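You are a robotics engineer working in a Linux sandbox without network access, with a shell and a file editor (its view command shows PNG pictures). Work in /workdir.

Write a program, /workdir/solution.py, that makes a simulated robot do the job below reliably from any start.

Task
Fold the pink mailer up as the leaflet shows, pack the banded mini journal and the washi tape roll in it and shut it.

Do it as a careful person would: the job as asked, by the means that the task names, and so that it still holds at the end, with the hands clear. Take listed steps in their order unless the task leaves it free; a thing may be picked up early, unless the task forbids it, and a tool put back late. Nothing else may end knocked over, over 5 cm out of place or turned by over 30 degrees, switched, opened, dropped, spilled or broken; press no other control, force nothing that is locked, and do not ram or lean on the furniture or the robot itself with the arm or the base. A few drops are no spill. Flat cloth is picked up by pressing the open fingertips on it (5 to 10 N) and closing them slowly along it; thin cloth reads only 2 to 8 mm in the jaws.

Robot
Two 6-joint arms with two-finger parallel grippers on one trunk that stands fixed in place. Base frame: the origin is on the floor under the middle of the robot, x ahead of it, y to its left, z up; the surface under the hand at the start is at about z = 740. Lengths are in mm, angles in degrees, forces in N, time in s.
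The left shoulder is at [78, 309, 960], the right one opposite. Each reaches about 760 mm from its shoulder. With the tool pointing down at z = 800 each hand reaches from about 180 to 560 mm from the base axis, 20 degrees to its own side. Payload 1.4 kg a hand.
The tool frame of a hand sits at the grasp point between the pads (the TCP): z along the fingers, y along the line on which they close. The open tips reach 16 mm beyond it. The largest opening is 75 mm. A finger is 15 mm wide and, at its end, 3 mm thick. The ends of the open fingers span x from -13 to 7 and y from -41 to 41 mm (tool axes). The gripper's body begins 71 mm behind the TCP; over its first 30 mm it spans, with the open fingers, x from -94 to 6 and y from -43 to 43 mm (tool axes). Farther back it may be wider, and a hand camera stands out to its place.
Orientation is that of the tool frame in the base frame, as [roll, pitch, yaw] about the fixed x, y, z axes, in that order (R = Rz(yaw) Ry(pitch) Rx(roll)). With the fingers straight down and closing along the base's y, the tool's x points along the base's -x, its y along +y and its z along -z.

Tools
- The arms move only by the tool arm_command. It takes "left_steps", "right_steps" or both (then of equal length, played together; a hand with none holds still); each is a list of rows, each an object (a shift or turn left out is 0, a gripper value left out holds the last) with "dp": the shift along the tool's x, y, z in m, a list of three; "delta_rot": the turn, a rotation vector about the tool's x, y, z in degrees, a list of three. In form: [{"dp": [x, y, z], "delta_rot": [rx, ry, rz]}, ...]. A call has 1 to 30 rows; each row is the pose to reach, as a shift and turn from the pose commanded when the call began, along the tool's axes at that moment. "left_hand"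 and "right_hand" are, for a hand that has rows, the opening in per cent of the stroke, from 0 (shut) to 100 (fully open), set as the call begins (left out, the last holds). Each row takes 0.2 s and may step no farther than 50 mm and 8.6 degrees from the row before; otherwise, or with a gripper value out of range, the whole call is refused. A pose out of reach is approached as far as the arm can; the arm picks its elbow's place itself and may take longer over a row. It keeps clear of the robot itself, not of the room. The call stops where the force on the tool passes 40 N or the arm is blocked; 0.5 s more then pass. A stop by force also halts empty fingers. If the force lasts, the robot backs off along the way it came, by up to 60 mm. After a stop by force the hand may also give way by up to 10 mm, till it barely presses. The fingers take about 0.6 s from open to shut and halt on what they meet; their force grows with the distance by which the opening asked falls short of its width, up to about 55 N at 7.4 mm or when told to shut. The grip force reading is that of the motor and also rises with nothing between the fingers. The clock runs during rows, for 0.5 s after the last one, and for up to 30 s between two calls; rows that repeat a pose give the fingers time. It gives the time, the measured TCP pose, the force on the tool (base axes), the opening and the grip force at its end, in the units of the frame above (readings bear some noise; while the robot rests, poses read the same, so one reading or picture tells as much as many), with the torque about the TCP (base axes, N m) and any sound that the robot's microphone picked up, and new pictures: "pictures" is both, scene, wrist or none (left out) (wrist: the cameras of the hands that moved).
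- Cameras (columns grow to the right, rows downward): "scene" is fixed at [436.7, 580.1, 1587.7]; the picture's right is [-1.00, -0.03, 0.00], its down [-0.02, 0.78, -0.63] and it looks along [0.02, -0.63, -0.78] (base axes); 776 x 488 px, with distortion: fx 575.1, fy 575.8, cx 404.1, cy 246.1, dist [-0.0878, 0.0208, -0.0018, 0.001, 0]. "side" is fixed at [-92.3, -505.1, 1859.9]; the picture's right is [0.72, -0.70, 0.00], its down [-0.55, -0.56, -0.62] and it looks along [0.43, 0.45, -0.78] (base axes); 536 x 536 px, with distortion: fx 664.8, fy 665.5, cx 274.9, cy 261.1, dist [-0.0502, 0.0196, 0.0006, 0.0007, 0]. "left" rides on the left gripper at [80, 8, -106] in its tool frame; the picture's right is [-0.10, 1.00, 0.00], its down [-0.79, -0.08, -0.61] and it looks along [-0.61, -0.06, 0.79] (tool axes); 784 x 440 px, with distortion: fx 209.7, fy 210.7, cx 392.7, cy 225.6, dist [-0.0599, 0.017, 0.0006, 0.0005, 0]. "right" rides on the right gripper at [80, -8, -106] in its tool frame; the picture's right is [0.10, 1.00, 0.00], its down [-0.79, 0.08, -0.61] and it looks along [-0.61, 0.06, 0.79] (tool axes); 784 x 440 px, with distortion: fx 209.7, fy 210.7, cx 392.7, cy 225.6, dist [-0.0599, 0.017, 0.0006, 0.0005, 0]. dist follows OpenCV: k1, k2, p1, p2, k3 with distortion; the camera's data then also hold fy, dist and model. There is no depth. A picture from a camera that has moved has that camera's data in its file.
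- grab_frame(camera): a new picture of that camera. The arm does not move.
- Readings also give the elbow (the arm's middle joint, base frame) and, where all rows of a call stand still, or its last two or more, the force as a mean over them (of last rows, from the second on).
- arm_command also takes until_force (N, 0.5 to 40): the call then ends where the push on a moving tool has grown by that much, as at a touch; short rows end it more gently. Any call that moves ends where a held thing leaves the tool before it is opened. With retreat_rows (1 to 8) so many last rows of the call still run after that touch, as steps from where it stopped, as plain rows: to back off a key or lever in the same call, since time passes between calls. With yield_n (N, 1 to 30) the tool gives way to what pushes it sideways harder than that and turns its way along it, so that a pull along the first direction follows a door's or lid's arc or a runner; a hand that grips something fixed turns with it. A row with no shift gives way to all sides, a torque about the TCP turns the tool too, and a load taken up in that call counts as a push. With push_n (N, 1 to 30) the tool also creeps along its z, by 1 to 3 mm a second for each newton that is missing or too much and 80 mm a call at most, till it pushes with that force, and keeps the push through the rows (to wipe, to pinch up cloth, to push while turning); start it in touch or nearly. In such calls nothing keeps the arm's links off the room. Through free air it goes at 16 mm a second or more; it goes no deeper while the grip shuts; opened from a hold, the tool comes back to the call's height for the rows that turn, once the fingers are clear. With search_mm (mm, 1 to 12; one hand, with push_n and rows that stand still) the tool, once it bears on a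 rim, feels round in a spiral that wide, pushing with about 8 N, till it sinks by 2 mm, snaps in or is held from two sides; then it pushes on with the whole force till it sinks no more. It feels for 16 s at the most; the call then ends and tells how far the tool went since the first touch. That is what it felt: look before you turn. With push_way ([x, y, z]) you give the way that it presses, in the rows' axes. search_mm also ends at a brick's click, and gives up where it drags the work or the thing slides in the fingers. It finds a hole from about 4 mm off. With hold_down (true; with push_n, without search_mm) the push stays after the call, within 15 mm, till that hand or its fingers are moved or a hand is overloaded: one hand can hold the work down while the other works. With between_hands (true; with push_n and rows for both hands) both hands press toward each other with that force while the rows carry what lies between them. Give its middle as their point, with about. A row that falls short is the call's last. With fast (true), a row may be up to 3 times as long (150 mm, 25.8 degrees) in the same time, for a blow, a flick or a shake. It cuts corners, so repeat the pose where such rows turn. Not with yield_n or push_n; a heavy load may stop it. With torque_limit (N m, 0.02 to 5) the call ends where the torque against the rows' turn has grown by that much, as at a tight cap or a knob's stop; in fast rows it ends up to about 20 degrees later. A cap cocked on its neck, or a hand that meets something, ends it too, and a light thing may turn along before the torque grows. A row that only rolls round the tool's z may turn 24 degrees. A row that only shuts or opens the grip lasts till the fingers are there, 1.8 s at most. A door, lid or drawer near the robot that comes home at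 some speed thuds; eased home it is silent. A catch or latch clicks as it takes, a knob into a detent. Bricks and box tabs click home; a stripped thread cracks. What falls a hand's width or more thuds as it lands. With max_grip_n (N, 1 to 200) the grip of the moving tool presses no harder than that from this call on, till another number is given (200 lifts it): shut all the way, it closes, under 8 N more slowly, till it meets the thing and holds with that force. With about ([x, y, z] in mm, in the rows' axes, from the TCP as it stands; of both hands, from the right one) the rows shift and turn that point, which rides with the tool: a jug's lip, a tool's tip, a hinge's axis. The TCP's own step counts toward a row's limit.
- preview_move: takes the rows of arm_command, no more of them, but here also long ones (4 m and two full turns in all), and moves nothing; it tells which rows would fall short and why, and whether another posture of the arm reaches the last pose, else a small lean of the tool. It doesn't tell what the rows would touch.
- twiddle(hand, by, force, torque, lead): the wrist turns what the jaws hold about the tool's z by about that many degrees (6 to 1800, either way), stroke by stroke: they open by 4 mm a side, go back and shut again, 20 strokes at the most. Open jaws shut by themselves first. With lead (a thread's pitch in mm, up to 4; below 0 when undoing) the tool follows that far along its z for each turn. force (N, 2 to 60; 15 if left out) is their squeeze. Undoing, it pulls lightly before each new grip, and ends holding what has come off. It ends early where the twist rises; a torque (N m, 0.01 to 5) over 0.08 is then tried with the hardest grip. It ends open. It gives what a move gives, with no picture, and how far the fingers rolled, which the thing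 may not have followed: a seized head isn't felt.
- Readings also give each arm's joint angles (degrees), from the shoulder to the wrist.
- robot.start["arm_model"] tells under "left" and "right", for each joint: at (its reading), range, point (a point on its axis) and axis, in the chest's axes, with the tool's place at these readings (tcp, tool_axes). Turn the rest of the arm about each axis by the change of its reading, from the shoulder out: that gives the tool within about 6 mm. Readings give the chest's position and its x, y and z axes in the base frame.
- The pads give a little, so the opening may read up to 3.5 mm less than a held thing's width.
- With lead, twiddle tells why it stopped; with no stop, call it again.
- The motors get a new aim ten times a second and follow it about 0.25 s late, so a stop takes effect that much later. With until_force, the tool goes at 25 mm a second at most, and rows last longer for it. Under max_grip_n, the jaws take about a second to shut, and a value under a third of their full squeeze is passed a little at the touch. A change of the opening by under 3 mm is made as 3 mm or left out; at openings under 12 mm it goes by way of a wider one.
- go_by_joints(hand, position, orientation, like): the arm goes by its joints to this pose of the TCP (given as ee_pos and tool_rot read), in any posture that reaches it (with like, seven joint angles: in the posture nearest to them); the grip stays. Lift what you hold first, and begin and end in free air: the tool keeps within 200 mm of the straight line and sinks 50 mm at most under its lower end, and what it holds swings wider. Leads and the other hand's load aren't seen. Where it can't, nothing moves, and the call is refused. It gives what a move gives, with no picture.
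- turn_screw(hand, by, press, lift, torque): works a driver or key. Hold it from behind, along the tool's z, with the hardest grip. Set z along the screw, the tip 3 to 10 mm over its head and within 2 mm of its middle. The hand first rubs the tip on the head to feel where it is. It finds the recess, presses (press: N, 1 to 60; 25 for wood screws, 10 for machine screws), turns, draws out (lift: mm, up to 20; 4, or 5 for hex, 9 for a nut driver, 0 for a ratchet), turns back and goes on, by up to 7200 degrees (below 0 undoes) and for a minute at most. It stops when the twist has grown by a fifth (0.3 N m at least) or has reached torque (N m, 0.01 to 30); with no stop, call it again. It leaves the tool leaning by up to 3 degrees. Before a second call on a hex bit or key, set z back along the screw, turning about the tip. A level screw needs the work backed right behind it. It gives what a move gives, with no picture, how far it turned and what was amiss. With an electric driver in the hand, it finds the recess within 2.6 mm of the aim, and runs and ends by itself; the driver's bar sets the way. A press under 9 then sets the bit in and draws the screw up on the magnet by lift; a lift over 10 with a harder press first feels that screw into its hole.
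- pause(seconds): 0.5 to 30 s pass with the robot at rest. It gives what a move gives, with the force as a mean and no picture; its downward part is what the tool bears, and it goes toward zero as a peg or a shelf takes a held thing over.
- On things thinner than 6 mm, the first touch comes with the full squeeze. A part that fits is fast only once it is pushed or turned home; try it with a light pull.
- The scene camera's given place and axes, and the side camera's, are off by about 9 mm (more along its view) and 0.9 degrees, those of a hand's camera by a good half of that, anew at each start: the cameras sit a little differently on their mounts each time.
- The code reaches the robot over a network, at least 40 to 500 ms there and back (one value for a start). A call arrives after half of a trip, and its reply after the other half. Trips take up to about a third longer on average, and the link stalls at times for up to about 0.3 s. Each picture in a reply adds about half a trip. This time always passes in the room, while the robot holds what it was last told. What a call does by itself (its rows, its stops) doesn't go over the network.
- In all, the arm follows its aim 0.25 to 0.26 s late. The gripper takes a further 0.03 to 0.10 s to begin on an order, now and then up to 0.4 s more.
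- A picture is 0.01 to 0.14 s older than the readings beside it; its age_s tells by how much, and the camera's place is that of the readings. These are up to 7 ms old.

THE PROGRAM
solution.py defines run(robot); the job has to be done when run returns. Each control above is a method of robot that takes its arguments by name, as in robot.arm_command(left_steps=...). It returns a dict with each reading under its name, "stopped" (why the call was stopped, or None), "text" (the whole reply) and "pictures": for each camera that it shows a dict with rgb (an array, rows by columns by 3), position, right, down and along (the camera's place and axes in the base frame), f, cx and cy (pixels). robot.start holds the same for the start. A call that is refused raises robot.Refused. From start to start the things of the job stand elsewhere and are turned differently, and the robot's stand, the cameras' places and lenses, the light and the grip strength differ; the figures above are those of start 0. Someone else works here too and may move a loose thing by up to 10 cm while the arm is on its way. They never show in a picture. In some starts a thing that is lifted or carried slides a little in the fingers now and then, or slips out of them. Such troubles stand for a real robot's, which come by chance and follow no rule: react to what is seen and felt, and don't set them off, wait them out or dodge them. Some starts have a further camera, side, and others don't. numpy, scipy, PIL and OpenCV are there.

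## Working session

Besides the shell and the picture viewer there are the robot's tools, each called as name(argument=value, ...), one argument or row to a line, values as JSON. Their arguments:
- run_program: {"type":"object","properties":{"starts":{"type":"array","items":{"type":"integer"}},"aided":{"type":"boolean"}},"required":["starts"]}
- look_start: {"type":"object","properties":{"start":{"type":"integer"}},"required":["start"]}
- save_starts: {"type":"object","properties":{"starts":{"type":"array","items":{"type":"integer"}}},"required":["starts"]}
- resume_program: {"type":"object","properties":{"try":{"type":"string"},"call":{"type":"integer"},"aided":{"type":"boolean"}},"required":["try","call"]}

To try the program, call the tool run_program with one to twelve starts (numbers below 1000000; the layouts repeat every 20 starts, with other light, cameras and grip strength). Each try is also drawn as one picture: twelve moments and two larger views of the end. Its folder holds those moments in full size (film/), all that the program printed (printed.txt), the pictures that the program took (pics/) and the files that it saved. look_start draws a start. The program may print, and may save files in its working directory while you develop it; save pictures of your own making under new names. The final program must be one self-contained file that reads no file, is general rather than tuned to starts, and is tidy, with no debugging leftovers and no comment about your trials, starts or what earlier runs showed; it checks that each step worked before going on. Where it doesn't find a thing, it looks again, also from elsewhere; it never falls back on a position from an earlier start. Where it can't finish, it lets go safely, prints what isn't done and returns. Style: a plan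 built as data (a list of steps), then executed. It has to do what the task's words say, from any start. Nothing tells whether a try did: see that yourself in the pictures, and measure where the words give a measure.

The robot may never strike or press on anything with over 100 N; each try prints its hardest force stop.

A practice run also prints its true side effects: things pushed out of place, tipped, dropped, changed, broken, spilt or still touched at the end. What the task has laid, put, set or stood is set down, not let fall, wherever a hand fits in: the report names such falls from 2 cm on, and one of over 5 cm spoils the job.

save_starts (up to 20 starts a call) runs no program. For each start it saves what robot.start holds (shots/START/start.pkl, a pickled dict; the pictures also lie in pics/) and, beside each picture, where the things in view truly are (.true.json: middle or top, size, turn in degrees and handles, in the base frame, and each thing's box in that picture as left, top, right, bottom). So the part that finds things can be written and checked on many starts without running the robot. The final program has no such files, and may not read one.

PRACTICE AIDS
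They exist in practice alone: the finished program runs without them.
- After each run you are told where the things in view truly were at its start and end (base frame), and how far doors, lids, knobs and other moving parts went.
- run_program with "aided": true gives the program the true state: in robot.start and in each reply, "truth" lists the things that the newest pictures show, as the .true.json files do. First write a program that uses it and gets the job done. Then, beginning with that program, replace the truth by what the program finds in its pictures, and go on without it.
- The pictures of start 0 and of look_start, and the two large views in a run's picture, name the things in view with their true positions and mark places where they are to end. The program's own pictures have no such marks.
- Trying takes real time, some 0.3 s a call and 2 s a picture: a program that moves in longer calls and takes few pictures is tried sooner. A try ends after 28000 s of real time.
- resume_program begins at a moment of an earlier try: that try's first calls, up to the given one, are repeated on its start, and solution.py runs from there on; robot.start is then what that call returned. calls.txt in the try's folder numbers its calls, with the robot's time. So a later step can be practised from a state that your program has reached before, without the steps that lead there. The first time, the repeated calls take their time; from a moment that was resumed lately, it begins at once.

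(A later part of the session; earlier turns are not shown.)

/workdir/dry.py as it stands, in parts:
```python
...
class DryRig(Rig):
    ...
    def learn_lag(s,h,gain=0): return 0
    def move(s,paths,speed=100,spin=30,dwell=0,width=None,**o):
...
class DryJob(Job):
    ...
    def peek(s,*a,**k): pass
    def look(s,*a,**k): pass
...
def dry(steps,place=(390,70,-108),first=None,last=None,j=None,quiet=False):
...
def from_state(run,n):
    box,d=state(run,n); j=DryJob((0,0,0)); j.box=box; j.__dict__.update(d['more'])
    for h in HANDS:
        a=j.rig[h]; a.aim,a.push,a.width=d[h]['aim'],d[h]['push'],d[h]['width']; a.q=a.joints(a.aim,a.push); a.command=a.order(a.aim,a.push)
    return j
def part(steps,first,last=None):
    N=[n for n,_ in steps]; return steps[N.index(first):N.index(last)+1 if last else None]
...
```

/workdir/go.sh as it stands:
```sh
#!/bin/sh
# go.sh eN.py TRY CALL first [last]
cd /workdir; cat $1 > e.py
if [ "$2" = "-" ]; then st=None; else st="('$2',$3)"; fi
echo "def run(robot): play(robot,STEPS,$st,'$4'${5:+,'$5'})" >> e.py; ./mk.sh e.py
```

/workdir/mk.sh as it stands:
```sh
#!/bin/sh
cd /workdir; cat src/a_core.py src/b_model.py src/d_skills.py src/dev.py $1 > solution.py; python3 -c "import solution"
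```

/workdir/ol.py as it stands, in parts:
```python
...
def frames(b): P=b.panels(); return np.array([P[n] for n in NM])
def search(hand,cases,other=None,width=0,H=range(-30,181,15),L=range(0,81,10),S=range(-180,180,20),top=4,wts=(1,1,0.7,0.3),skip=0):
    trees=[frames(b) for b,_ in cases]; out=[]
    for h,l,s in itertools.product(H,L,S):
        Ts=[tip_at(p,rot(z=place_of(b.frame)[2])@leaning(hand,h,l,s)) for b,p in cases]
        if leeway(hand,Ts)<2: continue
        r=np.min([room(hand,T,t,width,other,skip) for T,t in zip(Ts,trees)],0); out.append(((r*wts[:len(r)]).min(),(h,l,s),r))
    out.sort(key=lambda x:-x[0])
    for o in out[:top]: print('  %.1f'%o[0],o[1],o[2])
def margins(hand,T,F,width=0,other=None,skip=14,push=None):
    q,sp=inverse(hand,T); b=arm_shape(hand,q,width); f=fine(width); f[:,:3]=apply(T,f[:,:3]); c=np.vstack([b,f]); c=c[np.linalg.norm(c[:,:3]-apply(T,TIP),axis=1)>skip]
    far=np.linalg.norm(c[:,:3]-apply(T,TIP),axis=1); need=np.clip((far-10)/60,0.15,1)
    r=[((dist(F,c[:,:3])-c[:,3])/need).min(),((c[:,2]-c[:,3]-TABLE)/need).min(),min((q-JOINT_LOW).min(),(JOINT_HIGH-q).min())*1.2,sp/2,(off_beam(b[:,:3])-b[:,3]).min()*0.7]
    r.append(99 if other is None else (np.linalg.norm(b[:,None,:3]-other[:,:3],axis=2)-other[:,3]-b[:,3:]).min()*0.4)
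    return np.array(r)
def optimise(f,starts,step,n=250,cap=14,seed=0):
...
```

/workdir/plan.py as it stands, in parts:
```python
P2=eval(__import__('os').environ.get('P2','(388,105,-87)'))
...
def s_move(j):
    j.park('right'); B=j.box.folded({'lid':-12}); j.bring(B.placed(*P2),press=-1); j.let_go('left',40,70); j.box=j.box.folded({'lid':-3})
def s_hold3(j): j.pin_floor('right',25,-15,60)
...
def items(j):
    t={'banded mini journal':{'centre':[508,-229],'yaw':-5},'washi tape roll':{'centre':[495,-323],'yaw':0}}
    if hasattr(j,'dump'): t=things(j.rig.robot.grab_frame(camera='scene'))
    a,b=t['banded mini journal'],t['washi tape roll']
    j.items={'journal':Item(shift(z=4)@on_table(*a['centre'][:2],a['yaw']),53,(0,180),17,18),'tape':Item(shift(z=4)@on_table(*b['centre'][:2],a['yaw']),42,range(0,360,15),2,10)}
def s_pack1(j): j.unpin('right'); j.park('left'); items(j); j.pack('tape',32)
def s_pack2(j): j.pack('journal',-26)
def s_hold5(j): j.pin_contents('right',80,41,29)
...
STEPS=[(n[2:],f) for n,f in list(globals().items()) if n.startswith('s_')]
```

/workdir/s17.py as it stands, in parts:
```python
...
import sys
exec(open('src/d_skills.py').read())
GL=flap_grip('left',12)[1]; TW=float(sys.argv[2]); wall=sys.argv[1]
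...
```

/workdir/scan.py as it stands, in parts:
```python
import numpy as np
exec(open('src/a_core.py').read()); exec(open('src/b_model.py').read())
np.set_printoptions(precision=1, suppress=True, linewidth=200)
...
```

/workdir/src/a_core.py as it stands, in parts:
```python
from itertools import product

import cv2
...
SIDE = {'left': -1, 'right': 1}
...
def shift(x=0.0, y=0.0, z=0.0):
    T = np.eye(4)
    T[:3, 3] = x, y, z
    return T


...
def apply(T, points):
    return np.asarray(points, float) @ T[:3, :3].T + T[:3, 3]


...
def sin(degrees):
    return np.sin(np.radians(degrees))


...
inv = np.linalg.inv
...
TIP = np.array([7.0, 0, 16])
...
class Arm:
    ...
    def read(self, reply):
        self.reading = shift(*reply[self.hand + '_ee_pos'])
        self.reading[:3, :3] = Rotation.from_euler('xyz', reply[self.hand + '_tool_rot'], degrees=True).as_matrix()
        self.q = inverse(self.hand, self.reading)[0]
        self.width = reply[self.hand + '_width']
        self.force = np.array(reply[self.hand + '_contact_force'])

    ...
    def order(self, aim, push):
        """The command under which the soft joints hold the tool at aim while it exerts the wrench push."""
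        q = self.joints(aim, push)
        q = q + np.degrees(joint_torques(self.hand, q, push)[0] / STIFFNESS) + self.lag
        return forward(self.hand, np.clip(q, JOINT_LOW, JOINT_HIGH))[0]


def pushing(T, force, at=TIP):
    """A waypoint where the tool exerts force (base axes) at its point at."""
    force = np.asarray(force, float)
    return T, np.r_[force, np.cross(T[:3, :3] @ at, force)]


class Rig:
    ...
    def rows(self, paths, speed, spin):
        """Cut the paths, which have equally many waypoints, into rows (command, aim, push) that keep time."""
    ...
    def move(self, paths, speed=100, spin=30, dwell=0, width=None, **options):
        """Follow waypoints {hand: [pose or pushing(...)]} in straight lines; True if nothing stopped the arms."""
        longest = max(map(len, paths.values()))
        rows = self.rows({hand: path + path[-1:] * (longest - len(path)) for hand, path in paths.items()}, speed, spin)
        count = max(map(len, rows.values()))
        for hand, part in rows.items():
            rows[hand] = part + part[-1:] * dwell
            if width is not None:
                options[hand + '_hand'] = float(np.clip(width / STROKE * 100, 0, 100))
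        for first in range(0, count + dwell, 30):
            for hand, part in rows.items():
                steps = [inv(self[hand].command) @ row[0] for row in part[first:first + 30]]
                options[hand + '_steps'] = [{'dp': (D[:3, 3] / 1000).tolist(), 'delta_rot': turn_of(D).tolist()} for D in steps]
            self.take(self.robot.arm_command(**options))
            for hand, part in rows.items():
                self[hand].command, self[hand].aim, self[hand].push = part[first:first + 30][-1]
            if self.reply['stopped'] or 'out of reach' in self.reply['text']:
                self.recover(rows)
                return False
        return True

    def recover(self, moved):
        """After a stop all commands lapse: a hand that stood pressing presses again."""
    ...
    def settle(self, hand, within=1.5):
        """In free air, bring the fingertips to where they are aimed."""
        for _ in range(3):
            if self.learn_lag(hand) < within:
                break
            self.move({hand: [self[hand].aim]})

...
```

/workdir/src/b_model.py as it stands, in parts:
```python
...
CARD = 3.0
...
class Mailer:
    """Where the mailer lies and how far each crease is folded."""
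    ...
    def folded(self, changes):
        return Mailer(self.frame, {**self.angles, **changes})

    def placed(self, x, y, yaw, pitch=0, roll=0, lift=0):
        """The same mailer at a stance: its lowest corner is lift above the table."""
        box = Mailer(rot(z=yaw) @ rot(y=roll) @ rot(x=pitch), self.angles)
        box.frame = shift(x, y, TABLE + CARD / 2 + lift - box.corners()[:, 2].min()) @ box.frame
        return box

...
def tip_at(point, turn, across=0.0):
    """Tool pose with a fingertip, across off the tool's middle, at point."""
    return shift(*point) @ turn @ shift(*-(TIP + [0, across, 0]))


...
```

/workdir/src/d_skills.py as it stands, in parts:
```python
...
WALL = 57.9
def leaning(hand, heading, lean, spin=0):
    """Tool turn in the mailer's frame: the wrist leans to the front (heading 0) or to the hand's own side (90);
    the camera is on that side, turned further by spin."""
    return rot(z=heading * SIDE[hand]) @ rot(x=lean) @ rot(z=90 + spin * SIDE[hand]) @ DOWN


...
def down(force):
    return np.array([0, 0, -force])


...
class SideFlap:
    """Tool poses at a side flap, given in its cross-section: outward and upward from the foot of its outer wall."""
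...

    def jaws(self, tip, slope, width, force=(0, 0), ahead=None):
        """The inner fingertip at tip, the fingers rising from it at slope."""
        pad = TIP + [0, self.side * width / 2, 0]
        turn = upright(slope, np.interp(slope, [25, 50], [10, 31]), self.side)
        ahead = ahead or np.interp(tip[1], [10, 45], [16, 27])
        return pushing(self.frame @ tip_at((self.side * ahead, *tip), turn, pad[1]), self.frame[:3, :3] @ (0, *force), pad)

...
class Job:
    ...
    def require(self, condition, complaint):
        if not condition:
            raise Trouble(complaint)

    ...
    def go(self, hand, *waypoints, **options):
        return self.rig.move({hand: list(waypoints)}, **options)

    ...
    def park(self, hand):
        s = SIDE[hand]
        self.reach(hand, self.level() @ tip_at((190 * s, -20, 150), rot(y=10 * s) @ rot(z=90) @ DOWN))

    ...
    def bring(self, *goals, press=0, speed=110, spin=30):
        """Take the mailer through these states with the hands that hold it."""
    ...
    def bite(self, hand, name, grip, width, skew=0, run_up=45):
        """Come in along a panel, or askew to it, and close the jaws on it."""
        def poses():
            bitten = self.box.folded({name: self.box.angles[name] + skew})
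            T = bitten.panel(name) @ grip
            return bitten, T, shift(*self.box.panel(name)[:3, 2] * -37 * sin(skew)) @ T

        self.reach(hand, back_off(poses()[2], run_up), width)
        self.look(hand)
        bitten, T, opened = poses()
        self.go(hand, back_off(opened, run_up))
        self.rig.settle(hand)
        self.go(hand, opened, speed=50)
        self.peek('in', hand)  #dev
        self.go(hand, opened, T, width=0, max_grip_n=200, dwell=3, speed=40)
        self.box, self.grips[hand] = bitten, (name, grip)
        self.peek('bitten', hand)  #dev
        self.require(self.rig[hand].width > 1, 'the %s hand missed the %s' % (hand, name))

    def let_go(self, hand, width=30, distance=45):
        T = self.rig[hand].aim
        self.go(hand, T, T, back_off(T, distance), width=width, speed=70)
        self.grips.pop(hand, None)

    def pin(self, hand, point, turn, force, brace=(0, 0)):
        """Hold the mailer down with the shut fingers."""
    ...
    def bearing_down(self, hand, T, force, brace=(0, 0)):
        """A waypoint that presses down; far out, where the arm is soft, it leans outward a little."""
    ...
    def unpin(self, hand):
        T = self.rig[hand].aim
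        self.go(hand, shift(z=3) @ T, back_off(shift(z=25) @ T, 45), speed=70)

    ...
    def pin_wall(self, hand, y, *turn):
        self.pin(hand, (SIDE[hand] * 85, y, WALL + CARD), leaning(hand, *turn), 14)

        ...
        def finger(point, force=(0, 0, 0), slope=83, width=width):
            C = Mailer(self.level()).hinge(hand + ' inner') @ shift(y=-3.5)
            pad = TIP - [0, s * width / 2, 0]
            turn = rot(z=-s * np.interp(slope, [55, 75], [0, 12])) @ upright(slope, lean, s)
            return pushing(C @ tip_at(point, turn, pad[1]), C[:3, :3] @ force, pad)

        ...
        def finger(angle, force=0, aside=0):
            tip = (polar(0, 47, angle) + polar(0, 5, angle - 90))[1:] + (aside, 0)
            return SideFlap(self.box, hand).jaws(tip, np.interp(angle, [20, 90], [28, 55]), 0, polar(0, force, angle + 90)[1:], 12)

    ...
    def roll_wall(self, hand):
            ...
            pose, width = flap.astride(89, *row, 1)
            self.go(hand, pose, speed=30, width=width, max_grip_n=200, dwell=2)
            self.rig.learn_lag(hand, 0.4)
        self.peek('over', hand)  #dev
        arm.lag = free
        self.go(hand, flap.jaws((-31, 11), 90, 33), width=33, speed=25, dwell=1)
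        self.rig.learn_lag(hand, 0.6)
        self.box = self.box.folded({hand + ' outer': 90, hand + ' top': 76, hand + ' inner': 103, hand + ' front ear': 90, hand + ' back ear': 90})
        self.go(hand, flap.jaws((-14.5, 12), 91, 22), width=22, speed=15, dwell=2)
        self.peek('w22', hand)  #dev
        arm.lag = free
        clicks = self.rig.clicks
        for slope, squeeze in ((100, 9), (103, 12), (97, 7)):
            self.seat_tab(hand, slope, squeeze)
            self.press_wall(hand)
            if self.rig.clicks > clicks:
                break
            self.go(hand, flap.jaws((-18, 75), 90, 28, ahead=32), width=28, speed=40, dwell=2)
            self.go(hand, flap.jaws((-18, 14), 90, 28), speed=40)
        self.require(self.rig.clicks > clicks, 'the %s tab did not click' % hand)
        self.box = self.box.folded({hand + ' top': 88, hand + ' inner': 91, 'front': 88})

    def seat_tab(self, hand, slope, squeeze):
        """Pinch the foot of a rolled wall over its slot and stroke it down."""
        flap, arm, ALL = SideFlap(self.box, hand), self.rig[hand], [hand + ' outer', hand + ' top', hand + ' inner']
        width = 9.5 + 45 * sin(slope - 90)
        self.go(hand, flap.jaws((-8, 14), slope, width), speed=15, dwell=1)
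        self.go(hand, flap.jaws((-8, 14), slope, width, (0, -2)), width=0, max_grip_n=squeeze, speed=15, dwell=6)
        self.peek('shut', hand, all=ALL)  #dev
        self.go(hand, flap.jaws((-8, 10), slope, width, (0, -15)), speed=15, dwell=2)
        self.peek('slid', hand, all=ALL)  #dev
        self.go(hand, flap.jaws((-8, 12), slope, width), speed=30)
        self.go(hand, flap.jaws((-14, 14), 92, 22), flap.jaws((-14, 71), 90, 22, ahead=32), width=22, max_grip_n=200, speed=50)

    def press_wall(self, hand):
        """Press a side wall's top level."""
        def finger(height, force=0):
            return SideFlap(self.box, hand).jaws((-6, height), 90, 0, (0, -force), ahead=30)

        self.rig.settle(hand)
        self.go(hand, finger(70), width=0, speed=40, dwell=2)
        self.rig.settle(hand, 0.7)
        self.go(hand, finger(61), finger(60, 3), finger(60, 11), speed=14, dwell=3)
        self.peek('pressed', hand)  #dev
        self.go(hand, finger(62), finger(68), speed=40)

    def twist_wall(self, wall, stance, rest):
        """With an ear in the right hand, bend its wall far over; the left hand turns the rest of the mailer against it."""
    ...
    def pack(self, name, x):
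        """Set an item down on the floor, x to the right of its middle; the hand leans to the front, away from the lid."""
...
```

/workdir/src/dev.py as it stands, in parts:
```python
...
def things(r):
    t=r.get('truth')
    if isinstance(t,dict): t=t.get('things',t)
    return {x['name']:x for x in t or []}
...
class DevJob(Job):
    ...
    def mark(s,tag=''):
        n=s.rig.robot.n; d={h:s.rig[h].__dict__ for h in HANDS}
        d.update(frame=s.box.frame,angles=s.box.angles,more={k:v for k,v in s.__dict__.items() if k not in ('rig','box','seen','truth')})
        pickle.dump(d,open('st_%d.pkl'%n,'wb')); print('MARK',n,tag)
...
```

resume_program(
  try="100_start0",
  call=225,
  aided=true,
)

```text
start 0: the program crashed; ended at 730 s after 130 calls; force stops 0; side effects: mailer is still touched; mailer left side is still touched; mailer left inner is still touched; mailer right side is still touched; washi tape roll was let fall 3 cm into its place; picture: runs/104_start0/film.png
truly, at the start (base frame, mm): pink mailer middle [390.0, 70.0, 741.0], turned -108.0 degrees; banded mini journal middle [508.0, -229.0, 752.0], turned -5.0 degrees; pink mailer inside top [394.0, 69.0, 743.0], turned -108.0 degrees; washi tape roll middle [495.0, -323.0, 752.0], turned 171.0 degrees; order board middle [503.0, -269.0, 742.0], turned -9.0 degrees; pink mailer right inner wall middle [333.0, -102.0, 741.0], turned to -0.0 degrees (shut 90.0, open 0.0); pink mailer right wall top middle [343.0, -72.0, 741.0], turned to -0.0 degrees (shut 90.0, open 0.0); pink mailer right back ear middle [431.0, -57.0, 741.0], turned to 0.0 degrees (shut 90.0, open 0.0); pink mailer right outer wall middle [353.0, -42.0, 741.0], turned to -0.0 degrees (shut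 90.0, open 0.0); pink mailer right lid wing middle [511.0, -73.0, 741.0], turned to 0.0 degrees (shut 90.0, open 0.0); pink mailer right front ear middle [281.0, -7.0, 741.0], turned to -0.0 degrees (shut 90.0, open 0.0); pink mailer left front ear middle [349.0, 197.0, 741.0], turned to -0.0 degrees (shut 90.0, open 0.0); pink mailer back wall middle [467.0, 45.0, 741.0], turned to -0.0 degrees (shut 90.0, open 0.0); pink mailer left inner wall middle [447.0, 242.0, 741.0], turned to -0.0 degrees (shut 90.0, open 0.0); pink mailer lid middle [542.0, 20.0, 741.0], turned to -0.0 degrees (shut 90.0, open 0.0); pink mailer left wall top middle [437.0, 212.0, 741.0], turned to -0.0 degrees (shut 90.0, open 0.0)
truly, at the end (base frame, mm): pink mailer middle [425.0, 294.0, 903.0], turned -90.0 degrees; banded mini journal middle [508.0, -229.0, 752.0], turned -4.0 degrees; pink mailer inside top [429.0, 294.0, 903.0], turned -90.0 degrees; washi tape roll middle [388.0, 175.0, 748.0], turned 168.0 degrees; pink mailer left front ear middle [405.0, 380.0, 936.0], turned to 89.9 degrees (shut 90.0, open 0.0); pink mailer left outer wall middle [434.0, 383.0, 928.0], turned to 90.4 degrees (shut 90.0, open 0.0); pink mailer left inner wall middle [434.0, 377.0, 929.0], turned to 90.3 degrees (shut 90.0, open 0.0); pink mailer left wall top middle [442.0, 380.0, 956.0], turned to 90.3 degrees (shut 90.0, open 0.0); pink mailer front wall middle [384.0, 295.0, 946.0], turned to 88.9 degrees (shut 90.0, open 0.0); pink mailer back wall middle [483.0, 295.0, 915.0], turned to 89.5 degrees (shut 90.0, open 0.0); pink mailer left lid wing middle [504.0, 395.0, 988.0], turned to -0.0 degrees (shut 90.0, open 0.0); pink mailer lid middle [505.0, 297.0, 991.0], turned to 3.7 degrees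 (shut 90.0, open 0.0); pink mailer right front ear middle [405.0, 210.0, 941.0], turned to 89.4 degrees (shut 90.0, open 0.0); pink mailer right outer wall middle [434.0, 207.0, 933.0], turned to 89.5 degrees (shut 90.0, open 0.0); pink mailer right inner wall middle [434.0, 214.0, 933.0], turned to 84.5 degrees (shut 90.0, open 0.0); pink mailer right back ear middle [461.0, 210.0, 923.0], turned to 89.4 degrees (shut 90.0, open 0.0)
truly, parts that move: pink mailer right inner wall turns from 90 (shut) to 0 (open) degrees: -0 at the start, -0 to 97 on the way, 84.5 at the end; pink mailer right wall top turns from 90 (shut) to 0 (open) degrees: -0 at the start, -0 to 95.7 on the way, 94.9 at the end; pink mailer right back ear turns from 90 (shut) to 0 (open) degrees: 0 at the start, 0 to 89.6 on the way, 89.4 at the end; pink mailer right outer wall turns from 90 (shut) to 0 (open) degrees: -0 at the start, -0 to 90.1 on the way, 89.5 at the end; pink mailer right lid wing turns from 90 (shut) to 0 (open) degrees: 0 at the start, -1.3 to 0 on the way, -1.1 at the end; pink mailer right front ear turns from 90 (shut) to 0 (open) degrees: -0 at the start, -0 to 89.6 on the way, 89.4 at the end; pink mailer left front ear turns from 90 (shut) to 0 (open) degrees: -0 at the start, -7.8 to 142.2 on the way, 89.9 at the end; pink mailer back wall turns from 90 (shut) to 0 (open) degrees: -0 at the start, -0 to 89.5 on the way, 89.5 at the end
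 2.5] F [-0.9 -2.   3.6] w 26.4
314 STOP stopped in row 5 (left hand): the held thing left the tool; the comman
316 w22 lt=84 li=83 moved [ 4 -1  0  0  0 -1] | err [ 1.6 -0.3 -0.4] F [ 1.  -0.9 -0.1] w 21.2
319 shut lo=90 lt=76 li=105 moved [ 6  0  3  0  2 -2] | err [10.1  4.2  2.7] F [-1.6 -0.   1.5] w 11.9
320 !! heard: click
321 slid lo=90 lt=80 li=100 moved [ 9 -3 -1  0 -1  0] | err [11.9 -3.2 -2.5] F [ 1.4  0.2 12.7] w 12.8
332 pressed lt=94 li=85 rt=96 ri=84 moved [-12 -29  26  -4  15   2] | err [ -3.5 -14.8 -10.4] F [ 6.3  3.  -9. ] w 18.6
334 look lt=93 li=86 rt=96 ri=84 moved [-16 -24  33  -3  17   1]
MARK 334 roll2
    [364 133 -94  -3  17   5] front=88 back=89 lid=4 lfe=89 lbe=89 lo=89 lt=93 li=86 rfe=89 rbe=89 ro=90 rt=96 ri=84
  route lack 0 [-2.7 66.9 37.2 75.8] [ 95.7 143.8 148.7 216.6]
345 gripped lt=90 li=90 moved [-142   25  108  -18  -29   -4] | err [-1.  -0.6 -1.6] F [-0.9  0.3  1.3] w 41.5
348 look lt=90 li=90 rt~92 moved [-146   27  103  -18  -28   -4]
349 !! right hand out of reach, approached as far as the arm can: row 7 (row 7: the arm can't take that pose from this posture; short by 6.0 mm and 0.0 degre
350 !! right hand out of reach, approached as far as the arm can: row 5 (row 5: the arm can't take that pose from this posture; short by 9.0 mm and 1.0 degre
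351 !! right hand out of reach, approached as far as the arm can: row 14 (row 14: the arm is stretched; short by 5.0 mm and 0.0 degrees)
352 down moved [-73  38   6   7  13  10] | err [0. 0. 0.] F [ 7.5 -1.8  2.3] w 40.9
353 !! right hand out of reach, approached as far as the arm can: row 3 (row 3: the arm is stretched; short by 10.0 mm and 1.0 degrees)
355 look moved [-57  17   4   4   7   5]
Traceback (most recent call last):
  File "solution.py", line 1118, in run
    def run(robot): play(robot,STEPS,('100_start0',225),'move','pack2')
                    ~~~~^^^^^^^^^^^^^^^^^^^^^^^^^^^^^^^^^^^^^^^^^^^^^^^
  File "solution.py", line 1072, in play
    f(j); j.look(); j.mark(n); j.show()
                    ~~~~~~^^^
  File "solution.py", line 1050, in mark
    pickle.dump(d,open('st_%d.pkl'%n,'wb')); print('MARK',n,tag)
    ~~~~~~~~~~~^^^^^^^^^^^^^^^^^^^^^^^^^^^^
_pickle.PicklingError: Can't pickle <class '<run_path>.Item'>: import of module '<run_path>' failed
```

```bash
cd /workdir && grep -n "" runs/104_start0/printed.txt | sed -n 1,42p | cut -c1-190; sed -n 308,336p runs/104_start0/calls.txt | tr '\n' ';'
```

```text
1:229 look lid=3 moved [-10   1  -1   0   0  -7]
2:MARK 229 move
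3:    [388 115 -94   0   0   0] front=88 back=89 lid=3 lfe=-8 lbe=-8 lo=2 lt=45 li=9 rfe=89 rbe=89 ro=90 rt=82 ri=97
4:231 look 
5:237 pinned front=86 | err [-3.9 -3.   1. ] F [ 0.2  1.  16.8] w 0.0
6:238 look front=86
7:MARK 238 hold3
8:    [387 115 -95   0   0   0] front=86 back=89 lid=4 lfe=-8 lbe=-8 lo=2 lt=45 li=9 rfe=89 rbe=89 ro=90 rt=82 ri=97
9:  route lack 15 [ 22.3 163.1 233.5  96.5] [ 25.4  36.3 184.5 102.1]
10:240 look 
11:253 poked lbe=142 | err [-0.4  0.5  0.6] F [-0.5 -1.5 -1.7] w 0.0
12:256 look lbe=85
13:MARK 256 lbe
14:    [387 115 -95   0   0   0] front=86 back=89 lid=4 lfe=-8 lbe=85 lt=46 li=9 rfe=89 rbe=89 ro=90 rt=82 ri=97
15:258 look 
16:268 poked lfe=141 | err [-0.9 -0.8 -0.6] F [-0.  -0.9  1.3] w 0.0
17:271 look lfe=85
18:MARK 271 lfe
19:    [387 115 -95   0   0   0] front=86 back=89 lid=4 lfe=85 lbe=85 lt=46 li=9 rfe=89 rbe=89 ro=90 rt=82 ri=97
20:273 look 
21:277 in | err [ 1.5 -0.5 -0.4] F [-0.1 -0.9  1.4] w 29.9
22:279 bitten | err [ 0.7 -0.6 -1.8] F [-0.2 -0.5  1.2] w 2.0
23:281 lifted lo=38 lt=50 | err [-1.7  0.7 -4.7] F [-4.2 -2.5 -1.5] w 2.0
24:284 look lo~16 lt=49
25:MARK 284 lift
26:    [387 115 -95   0   0   0] front=86 back=89 lid=4 lfe=85 lbe=85 lo=16 lt=49 li=9 rfe=89 rbe=89 ro=90 rt=82 ri=97
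27:  route lack -1 [ 31.3 102.9  74.3 101.1] [ 26.7   1.3  98.4 147.7]
28:291 stood lfe=89 lbe=89 lo=88 | err [ 2.1 -1.1 -0.8] F [-1.8 -0.5 -1. ] w 0.0
29:293 look 
30:MARK 293 stand2
31:    [387 115 -95   0   0   0] front=86 back=89 lid=4 lfe=85 lbe=86 lo=50 lt=49 li=9 rfe=89 rbe=89 ro=90 rt=82 ri=97
32:296 look 
33:300 pinned rt=92 ri=87 | err [-2.6 -0.4  0.4] F [-1.3  0.7 13.9] w 0.0
34:301 look rt=92 ri=87
35:MARK 301 hold4
36:    [387 115 -95   0   1  -2] front=88 back=89 lid=3 lfe=85 lbe=86 lo=50 lt=49 li=9 rfe=89 rbe=89 ro=90 rt=92 ri=87
37:307 up lfe=89 lbe=89 lo=88 lt=71 li=15 | err [ 2.6 -2.3 -2. ] F [-1.6  1.1 -1. ] w 56.8
38:312 over lfe=90 lbe=90 lo=90 lt=99 li=53 | err [ 1.6 -0.5  2.5] F [-0.9 -2.   3.6] w 26.4
39:314 STOP stopped in row 5 (left hand): the held thing left the tool; the comman
40:316 w22 lt=84 li=83 moved [ 4 -1  0  0  0 -1] | err [ 1.6 -0.3 -0.4] F [ 1.  -0.9 -0.1] w 21.2
41:319 shut lo=90 lt=76 li=105 moved [ 6  0  3  0  2 -2] | err [10.1  4.2  2.7] F [-1.6 -0.   1.5] w 11.9
42:320 !! heard: click
308 642.6 s arm_command;309 644.2 s arm_command;310 645.9 s arm_command;311 647.6 s arm_command;312 647.9 s grab_frame;313 649.6 s arm_command;314 651.6 s arm_command;315 653.8 s arm_command;316 654.1 s grab_frame;317 656.0 s arm_command;318 658.9 s arm_command;319 659.2 s grab_frame;320 661.9 s arm_command;321 662.2 s grab_frame;322 664.5 s arm_command;323 666.9 s arm_command;324 668.0 s arm_command;325 669.1 s arm_command;326 670.1 s arm_command;327 671.5 s arm_command;328 672.6 s arm_command;329 673.6 s arm_command;330 674.6 s arm_command;331 678.2 s arm_command;332 678.6 s grab_frame;333 680.7 s arm_command;334 681.0 s grab_frame;335 684.1 s arm_command;336 688.5 s arm_command;
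```

```bash
cd /workdir && python3 - <<'E'
s=open('src/a_core.py').read()
s=s.replace('''            if self.reply['stopped'] or 'out of reach' in self.reply['text']:
                self.recover(rows)
                return False
''','''            why = self.reply['stopped']
            if why or 'out of reach' in self.reply['text']:
                self.recover(rows)
                if why and 'left the tool' in why:
                    done = min(first + int(re.search(r'row (\\d+)', why + ' row 1').group(1)), count + dwell) - 1
                    return self.move({hand: [row[1:] for row in part[done:]] for hand, part in rows.items()}, speed, spin)
                return False
''').replace("from itertools import product\n","import re\nfrom itertools import product\n")
open('src/a_core.py','w').write(s)
s=open('src/d_skills.py').read()
a=s.index("        clicks = self.rig.clicks\n        for slope, squeeze"); b=s.index("    def press_wall")
s=s[:a]+'''        clicks = self.rig.clicks
        for slope, squeeze in ((100, 9), (103, 12), (97, 7)):
            self.seat_tab(hand, slope, squeeze)
            if self.rig.clicks == clicks:
                self.press_wall(hand)
            if self.rig.clicks > clicks:
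                break
            flap = SideFlap(self.box, hand)
            self.go(hand, flap.jaws((-18, 72), 90, 28, ahead=32), width=28, speed=40, dwell=2)
            self.go(hand, flap.jaws((-18, 14), 90, 28), speed=40)
        self.require(self.rig.clicks > clicks, 'the %s tab did not click' % hand)
        self.box = self.box.folded({hand + ' top': 84, hand + ' inner': 95, 'front': 88})

    def seat_tab(self, hand, slope, squeeze):
        """Pinch the foot of a rolled wall over its slot and stroke it down."""
        flap, arm = SideFlap(self.box, hand), self.rig[hand]
        width = 9.5 + 45 * sin(slope - 90)

        def pinch(height, force, twist):
            T, push = flap.jaws((-8, height), slope, width, (0, -force))
            return T, push + np.r_[0, 0, 0, flap.frame[:3, 0] * 45 * twist]

        self.go(hand, pinch(14, 0, 0), speed=15)
        self.go(hand, pinch(14, 1, squeeze / 3), pinch(14, 5, squeeze * 0.7), width=0, max_grip_n=squeeze, speed=15, dwell=5)
        self.peek('shut', hand, all=[hand + ' outer', hand + ' top', hand + ' inner'])  #dev
        self.go(hand, pinch(10, 15, squeeze * 0.7), speed=15, dwell=2)
        self.peek('slid', hand, all=[hand + ' outer', hand + ' top', hand + ' inner'])  #dev
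        self.go(hand, pinch(12, 2, squeeze * 0.7), speed=30)
        middle = apply(inv(flap.frame) @ arm.pose, TIP - [0, 0, 26])[1]
        self.box = Mailer(shift(*flap.frame[:3, 1] * (middle + 3.2)) @ self.box.frame, self.box.angles)
        flap = SideFlap(self.box, hand)
        self.go(hand, flap.jaws((-19, 14), 91, 32), width=32, max_grip_n=200, speed=60, dwell=1)
        self.peek('open', hand)  #dev
        self.go(hand, flap.jaws((-19, 70), 90, 32, ahead=31), speed=50)

'''+s[b:]
s=s.replace('''        self.rig.settle(hand)
        self.go(hand, finger(70), width=0, speed=40, dwell=2)
''','''        self.look(hand)
        self.rig.settle(hand)
        self.go(hand, finger(70), width=0, speed=40, dwell=2)
''')
open('src/d_skills.py','w').write(s)
p=open('plan.py').read()
p=p.replace("B=j.box.folded({'lid':-12}); j.bring(B.placed(*P2),press=-1); j.let_go('left',40,70); j.box=j.box.folded({'lid':-3})",
"B=j.box.folded({'lid':2}); j.bring(B.placed(*P2),press=-1); j.look(); j.rig.learn_lag('left'); j.bring(j.box.folded({'lid':0}).placed(*P2),press=-1); j.rig['left'].lag*=0.3; j.let_go('left',40,70)")
open('plan.py','w').write(p)
d=open('src/dev.py').read()
d=d.replace("if k not in ('rig','box','seen','truth')}","if k not in ('rig','box','seen','truth','items')}")
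open('src/dev.py','w').write(d)
p=open('plan.py').read()
p=p.replace("def s_pack2(j): j.pack(","def s_pack2(j): items(j); j.pack(")
p=p.replace("    if hasattr(j,'dump'): t=things(j.rig.robot.grab_frame(camera='scene'))","    if hasattr(j,'dump'): t.update(things(j.rig.robot.grab_frame(camera='scene')))")
open('plan.py','w').write(p)
E
python3 dry.py plan.py 100_start0 225 move pack1 | tail -4; ./go.sh plan.py 100_start0 225 move pack2
```

```text
hold4     137s rbox 3 (front unpin at [ 25 -15   3] w0)
roll2     164s beam 3 (l seat_tab); lbox -5 (left front ear seat_tab at [-89 -16  13] w0)
pack1     200s rbox 4 (front pack at [ 32 -19   5] w0)
74 calls
```

resume_program(
  try="100_start0",
  call=225,
  aided=true,
)

```text
start 0: the program crashed; ended at 726 s after 148 calls; force stops 0; side effects: mailer left inner is still touched; mailer flap is still touched; mailer right inner is still touched; picture: runs/105_start0/film.png
truly, at the start (base frame, mm): pink mailer middle [390.0, 70.0, 741.0], turned -108.0 degrees; banded mini journal middle [508.0, -229.0, 752.0], turned -5.0 degrees; pink mailer inside top [394.0, 69.0, 743.0], turned -108.0 degrees; washi tape roll middle [495.0, -323.0, 752.0], turned 171.0 degrees; order board middle [503.0, -269.0, 742.0], turned -9.0 degrees; pink mailer right inner wall middle [333.0, -102.0, 741.0], turned to -0.0 degrees (shut 90.0, open 0.0); pink mailer right wall top middle [343.0, -72.0, 741.0], turned to -0.0 degrees (shut 90.0, open 0.0); pink mailer right back ear middle [431.0, -57.0, 741.0], turned to 0.0 degrees (shut 90.0, open 0.0); pink mailer right outer wall middle [353.0, -42.0, 741.0], turned to -0.0 degrees (shut 90.0, open 0.0); pink mailer right lid wing middle [511.0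, -73.0, 741.0], turned to 0.0 degrees (shut 90.0, open 0.0); pink mailer right front ear middle [281.0, -7.0, 741.0], turned to -0.0 degrees (shut 90.0, open 0.0); pink mailer left front ear middle [349.0, 197.0, 741.0], turned to -0.0 degrees (shut 90.0, open 0.0); pink mailer back wall middle [467.0, 45.0, 741.0], turned to -0.0 degrees (shut 90.0, open 0.0); pink mailer left inner wall middle [447.0, 242.0, 741.0], turned to -0.0 degrees (shut 90.0, open 0.0); pink mailer lid middle [542.0, 20.0, 741.0], turned to -0.0 degrees (shut 90.0, open 0.0); pink mailer left wall top middle [437.0, 212.0, 741.0], turned to -0.0 degrees (shut 90.0, open 0.0)
truly, at the end (base frame, mm): pink mailer middle [377.0, 60.0, 785.0], turned -95.0 degrees; banded mini journal middle [508.0, -229.0, 752.0], turned -5.0 degrees; pink mailer inside top [381.0, 59.0, 786.0], turned -95.0 degrees; washi tape roll middle [495.0, -323.0, 752.0], turned 171.0 degrees; pink mailer left front ear middle [354.0, 123.0, 851.0], turned to 89.4 degrees (shut 90.0, open 0.0); pink mailer right front ear middle [340.0, -25.0, 767.0], turned to 89.4 degrees (shut 90.0, open 0.0); pink mailer left outer wall middle [383.0, 122.0, 854.0], turned to 89.5 degrees (shut 90.0, open 0.0); pink mailer right inner wall middle [370.0, -25.0, 770.0], turned to 85.9 degrees (shut 90.0, open 0.0); pink mailer left inner wall middle [382.0, 116.0, 851.0], turned to 86.5 degrees (shut 90.0, open 0.0); pink mailer left wall top middle [381.0, 105.0, 877.0], turned to 92.8 degrees (shut 90.0, open 0.0); pink mailer right outer wall middle [369.0, -31.0, 766.0], turned to 89.5 degrees (shut 90.0, open 0.0); pink mailer right wall top middle [368.0, -42.0, 793.0], turned to 93.4 degrees (shut 90.0, open 0.0); pink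 mailer left back ear middle [412.0, 118.0, 851.0], turned to 89.4 degrees (shut 90.0, open 0.0); pink mailer right back ear middle [399.0, -30.0, 767.0], turned to 89.4 degrees (shut 90.0, open 0.0); pink mailer front wall middle [325.0, 51.0, 810.0], turned to 89.3 degrees (shut 90.0, open 0.0); pink mailer back wall middle [428.0, 41.0, 810.0], turned to 89.2 degrees (shut 90.0, open 0.0)
truly, parts that move: pink mailer right inner wall turns from 90 (shut) to 0 (open) degrees: -0 at the start, -0 to 97 on the way, 85.9 at the end; pink mailer right wall top turns from 90 (shut) to 0 (open) degrees: -0 at the start, -0 to 95.7 on the way, 93.4 at the end; pink mailer right back ear turns from 90 (shut) to 0 (open) degrees: 0 at the start, 0 to 89.5 on the way, 89.4 at the end; pink mailer right outer wall turns from 90 (shut) to 0 (open) degrees: -0 at the start, -0 to 89.8 on the way, 89.5 at the end; pink mailer right lid wing turns from 90 (shut) to 0 (open) degrees: 0 at the start, -1.3 to 0 on the way, -1.1 at the end; pink mailer right front ear turns from 90 (shut) to 0 (open) degrees: -0 at the start, -0 to 89.5 on the way, 89.4 at the end; pink mailer left front ear turns from 90 (shut) to 0 (open) degrees: -0 at the start, -7.8 to 143.5 on the way, 89.4 at the end; pink mailer back wall turns from 90 (shut) to 0 (open) degrees: -0 at the start, -0 to 89.3 on the way, 89.2 at the end
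 1 (row 1: the arm would meet the other arm; short by 9.0 mm and 4.0 degrees)
362 slid lo=90 lt=91 li=88 moved [-2  0 -1 -1  0  1] | err [0. 0. 0.] F [ 2.9 -2.2 -0.3] w 28.4
363 !! left hand out of reach, approached as far as the arm can: row 1 (row 1: the arm would meet the other arm; short by 4.0 mm and 5.0 degrees)
364 !! left hand out of reach, approached as far as the arm can: row 1 (row 1: the arm would meet the other arm; short by 13.0 mm and 5.0 degrees)
365 open moved [7 0 0 0 1 0] | err [0. 0. 0.] F [ 1.9 -1.8 -0.9] w 33.1
366 !! left hand out of reach, approached as far as the arm can: row 1 (row 1: the arm would meet the other arm; short by 15.0 mm and 2.0 degrees)
367 look moved [7 0 0 0 1 0]
368 !! left hand out of reach, approached as far as the arm can: row 1 (row 1: the arm would meet the other arm; short by 10.0 mm and 1.0 degrees)
369 !! left hand out of reach, approached as far as the arm can: row 1 (row 1: the arm would meet the other arm; short by 4.0 mm and 1.0 degrees)
370 pressed moved [-3 -1 -1  0  0  2] | err [0. 0. 0.] F [ 4.1 -1.7 -0.6] w 10.7
371 !! left hand out of reach, approached as far as the arm can: row 1 (row 1: the arm would meet the other arm; short by 11.0 mm and 1.0 degrees)
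372 !! left hand out of reach, approached as far as the arm can: row 1 (row 1: the arm would meet the other arm; short by 10.0 mm and 1.0 degrees)
373 !! left hand out of reach, approached as far as the arm can: row 1 (row 1: the arm would meet the other arm; short by 12.0 mm and 4.0 degrees)
Traceback (most recent call last):
  File "solution.py", line 1136, in run
    def run(robot): play(robot,STEPS,('100_start0',225),'move','pack2')
                    ~~~~^^^^^^^^^^^^^^^^^^^^^^^^^^^^^^^^^^^^^^^^^^^^^^^
  File "solution.py", line 1090, in play
    f(j); j.look(); j.mark(n); j.show()
    ~^^^
  File "solution.py", line 1118, in s_roll2
    def s_roll2(j): j.roll_wall('left')
                    ~~~~~~~~~~~^^^^^^^^
  File "solution.py", line 852, in roll_wall
    self.require(self.rig.clicks > clicks, 'the %s tab did not click' % hand)
    ~~~~~~~~~~~~^^^^^^^^^^^^^^^^^^^^^^^^^^^^^^^^^^^^^^^^^^^^^^^^^^^^^^^^^^^^^
  File "solution.py", line 568, in require
    raise Trouble(complaint)
<run_path>.Trouble: the left tab did not click
```

```bash
cd /workdir && grep -n "" runs/105_start0/printed.txt | sed -n '1,4p;34,56p' | cut -c1-190; cat runs/105_start0/printed.txt | grep -c "out of reach"
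```

```text
1:228 look moved [-2 -1  2 -2 -1  0]
2:231 look lid=4
3:MARK 231 move
4:    [387 105 -87   0   0   0] front=88 back=89 lid=4 lfe=-8 lbe=-8 lo=3 lt=42 li=9 rfe=89 rbe=89 ro=90 rt=82 ri=97
34:MARK 304 hold4
35:    [386 105 -88   0   0  -2] front=88 back=89 lid=4 lfe=85 lbe=86 lo=50 lt=50 li=9 rfe=89 rbe=89 ro=90 rt=94 ri=85
36:309 up lfe=89 lbe=89 lo=87 lt=69 li=15 | err [ 2.2 -0.8  0.1] F [-1.5  0.1 -0.8] w 56.8
37:314 over lfe=90 lbe=90 lo=90 lt=99 li=55 | err [1.2 1.5 0.9] F [-0.4 -1.4  2.8] w 26.4
38:316 STOP stopped in row 6 (left hand): the held thing left the tool; the comman
39:319 w22 lt=86 li=79 moved [ 5 -1  0  0  0 -2] | err [9.8 3.  2. ] F [ 1.   1.7 -0.6] w 21.5
40:322 shut lo=90 lt=73 li=99 moved [ 6 -1  2  0  2 -2] | err [13.4  3.   2.5] F [-1.4 -0.   3.5] w 18.6
41:324 slid lo=90 lt=80 li=101 moved [ 8 -4 -1  0  0 -1] | err [10.1 -3.4 -1.6] F [1.  1.8 9.1] w 13.6
42:327 open lt=80 li=100 moved [ 0 -4  7  0  5 -1] | err [ 3.3 -2.7 -0.3] F [-1.1 -3.3 -0.9] w 32.2
43:329 look lt=80 li=100 moved [ -5 -16  38   0  26   0]
44:338 pressed lt=90 li=89 moved [ -1 -20  40   0  14   0] | err [ 3.9 -5.9 -1.5] F [ 9.4  1.  -6. ] w 19.1
45:343 !! left hand out of reach, approached as far as the arm can: row 1 (row 1: the arm would meet the other arm; short by 6.0 mm and 2.0 degrees)
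46:344 shut lo=90 lt=90 li=89 moved [33  5 22  2  3 -6] | err [0. 0. 0.] F [-1.6 -3.3 -0.9] w 13.9
47:345 !! left hand out of reach, approached as far as the arm can: row 1 (row 1: the arm would meet the other arm; short by 7.0 mm and 2.0 degrees)
48:346 slid lo=90 lt=90 li=89 moved [33  5 22  2  3 -6] | err [0. 0. 0.] F [ 3.7 -2.3  0.8] w 13.9
49:347 !! left hand out of reach, approached as far as the arm can: row 1 (row 1: the arm would meet the other arm; short by 6.0 mm and 2.0 degrees)
50:348 !! left hand out of reach, approached as far as the arm can: row 2 (row 2: the arm would meet the other arm; short by 4.0 mm and 3.0 degrees)
51:349 open lt=90 li=89 moved [ 4  6 22  4  3 -7] | err [0. 0. 0.] F [ 2.6 -2.6 -1. ] w 32.8
52:350 !! left hand out of reach, approached as far as the arm can: row 1 (row 1: the arm would meet the other arm; short by 12.0 mm and 1.0 degrees)
53:351 look lt=90 li=89 moved [ 4  6 22  4  3 -7]
54:352 !! left hand out of reach, approached as far as the arm can: row 1 (row 1: the arm would meet the other arm; short by 11.0 mm and 1.0 degrees)
55:353 !! left hand out of reach, approached as far as the arm can: row 1 (row 1: the arm would meet the other arm; short by 5.0 mm and 1.0 degrees)
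56:354 pressed moved [-4 -1 -1  0  0  2] | err [0. 0. 0.] F [ 3.4 -2.6 -0. ] w 10.7
21
```

```bash
cd /workdir
grep -n "heard\|MARK" runs/105_start0/printed.txt | tr '\n' ';'; cat > o6.py <<'E'
__name__='x'; exec(open('/workdir/dry.py').read()); exec(open('/workdir/plan.py').read())
j=from_state('105_start0',296); j.unpin('right'); j.park('right'); j.rig.trace=[]; dry(part(STEPS,'roll2','roll2'),j=j,first='roll2')
ob=np.vstack([t[1]['left'][-36:] for t in j.rig.trace[::2]]); B=j.box; F=frames(B)
def f(x):
    T=B.frame@tip_at((x[3],x[4],CARD),leaning('right',*x[:3])); C=j.rig['right'].order(*j.bearing_down('right',T,15,(-2,0)))
    return np.r_[margins('right',T,F,0,ob,20),margins('right',shift(z=45)@T,F,0,ob),np.minimum(margins('right',C,F,0,ob),[99,99,99,99,99,99])*[0,0,1,1,1,1]+[99,99,0,0,0,0]]-abs(x[4])/20-max(0,x[1]-35)/5-max(0,x[3]-25)/20
optimise(f,[(60,35,0,25,-15),(80,30,30,35,-10),(50,30,-60,35,0),(90,35,40,30,-10)],np.array([10,5,14,5,5]),200)
print(f((60,35,0,25,-15)).reshape(-1,6))
E
python3 o6.py
```

```text
3:MARK 231 move;8:MARK 240 hold3;13:MARK 255 lbe;18:MARK 271 lfe;25:MARK 286 lift;29:MARK 296 stand2;34:MARK 304 hold4;roll2      35s beam 1 (l seat_tab); lbox -5 (left front ear seat_tab at [-89 -16  14] w0)
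  -1.8 [87 38 40 27 -1] [ 0.9 51.1 48.1 73.9 59.8  0.4]
  -2.6 [60 47 -5 21 -3] [ 1.2 16.7 69.1 86.7 55.5 -0.9]
  -3.2 [65 37  6 35 -7] [ 1.1 44.2 79.4 73.7 72.3 -1.9]
  -8.9 [ 31  25 -83  22  -9] [-8.6 37.8 26.1 73.4 37.5 -0.9]
[[ 3.5 48.7 86.2 72.8 79.8 -2.7]
 [10.1 93.7 88.4 70.  79.8 -7.7]
 [98.2 98.2 83.  77.1 55.5  6.3]]
```

```bash
cd /workdir && python3 - <<'E'
s=open('src/d_skills.py').read()
s=s.replace('''    def jaws(self, tip, slope, width, force=(0, 0), ahead=None):
        """The inner fingertip at tip, the fingers rising from it at slope."""''','''    def jaws(self, tip, slope, width, force=(0, 0), ahead=None, pinch=0):
        """The inner fingertip at tip, the fingers rising from it at slope; with pinch, that tip bears on the
        inner wall's foot and the other finger on the outer wall's top."""''')
s=s.replace('''        return pushing(self.frame @ tip_at((self.side * ahead, *tip), turn, pad[1]), self.frame[:3, :3] @ (0, *force), pad)''',
'''        T, push = pushing(self.frame @ tip_at((self.side * ahead, *tip), turn, pad[1]), self.frame[:3, :3] @ (0, *force), pad)
        return T, push + np.r_[0, 0, 0, self.frame[:3, 0] * 45 * pinch]''')
s=s.replace('''        def pinch(height, force, twist):
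            T, push = flap.jaws((-8, height), slope, width, (0, -force))
            return T, push + np.r_[0, 0, 0, flap.frame[:3, 0] * 45 * twist]
''','''        def pinch(height, force, share):
            return flap.jaws((-8, height), slope, width, (0, -force), pinch=squeeze * share)
''')
s=s.replace("pinch(14, 0, 0), speed=15)","pinch(14, 1, 0.5), speed=15)").replace("pinch(14, 1, squeeze / 3), pinch(14, 5, squeeze * 0.7)","pinch(14, 5, 0.9)").replace("pinch(10, 15, squeeze * 0.7)","pinch(10, 17, 0.9)").replace("pinch(12, 2, squeeze * 0.7)","pinch(12, 3, 0.9)")
s=s.replace("self.go(hand, flap.jaws((-14.5, 12), 91, 22), width=22, speed=15, dwell=2)","self.go(hand, flap.jaws((-14.5, 12), 91, 22, pinch=3), width=22, speed=15, dwell=2)")
s=s.replace("self.pin(hand, (SIDE[hand] * 85, y, WALL + CARD), leaning(hand, *turn), 14)","self.pin(hand, (SIDE[hand] * 85, y, WALL + CARD), leaning(hand, *turn), 15, (-4.5 * SIDE[hand], 0))")
open('src/d_skills.py','w').write(s)
E
./go.sh plan.py 105_start0 296 hold4 pack2
```

```text
(no output)
```

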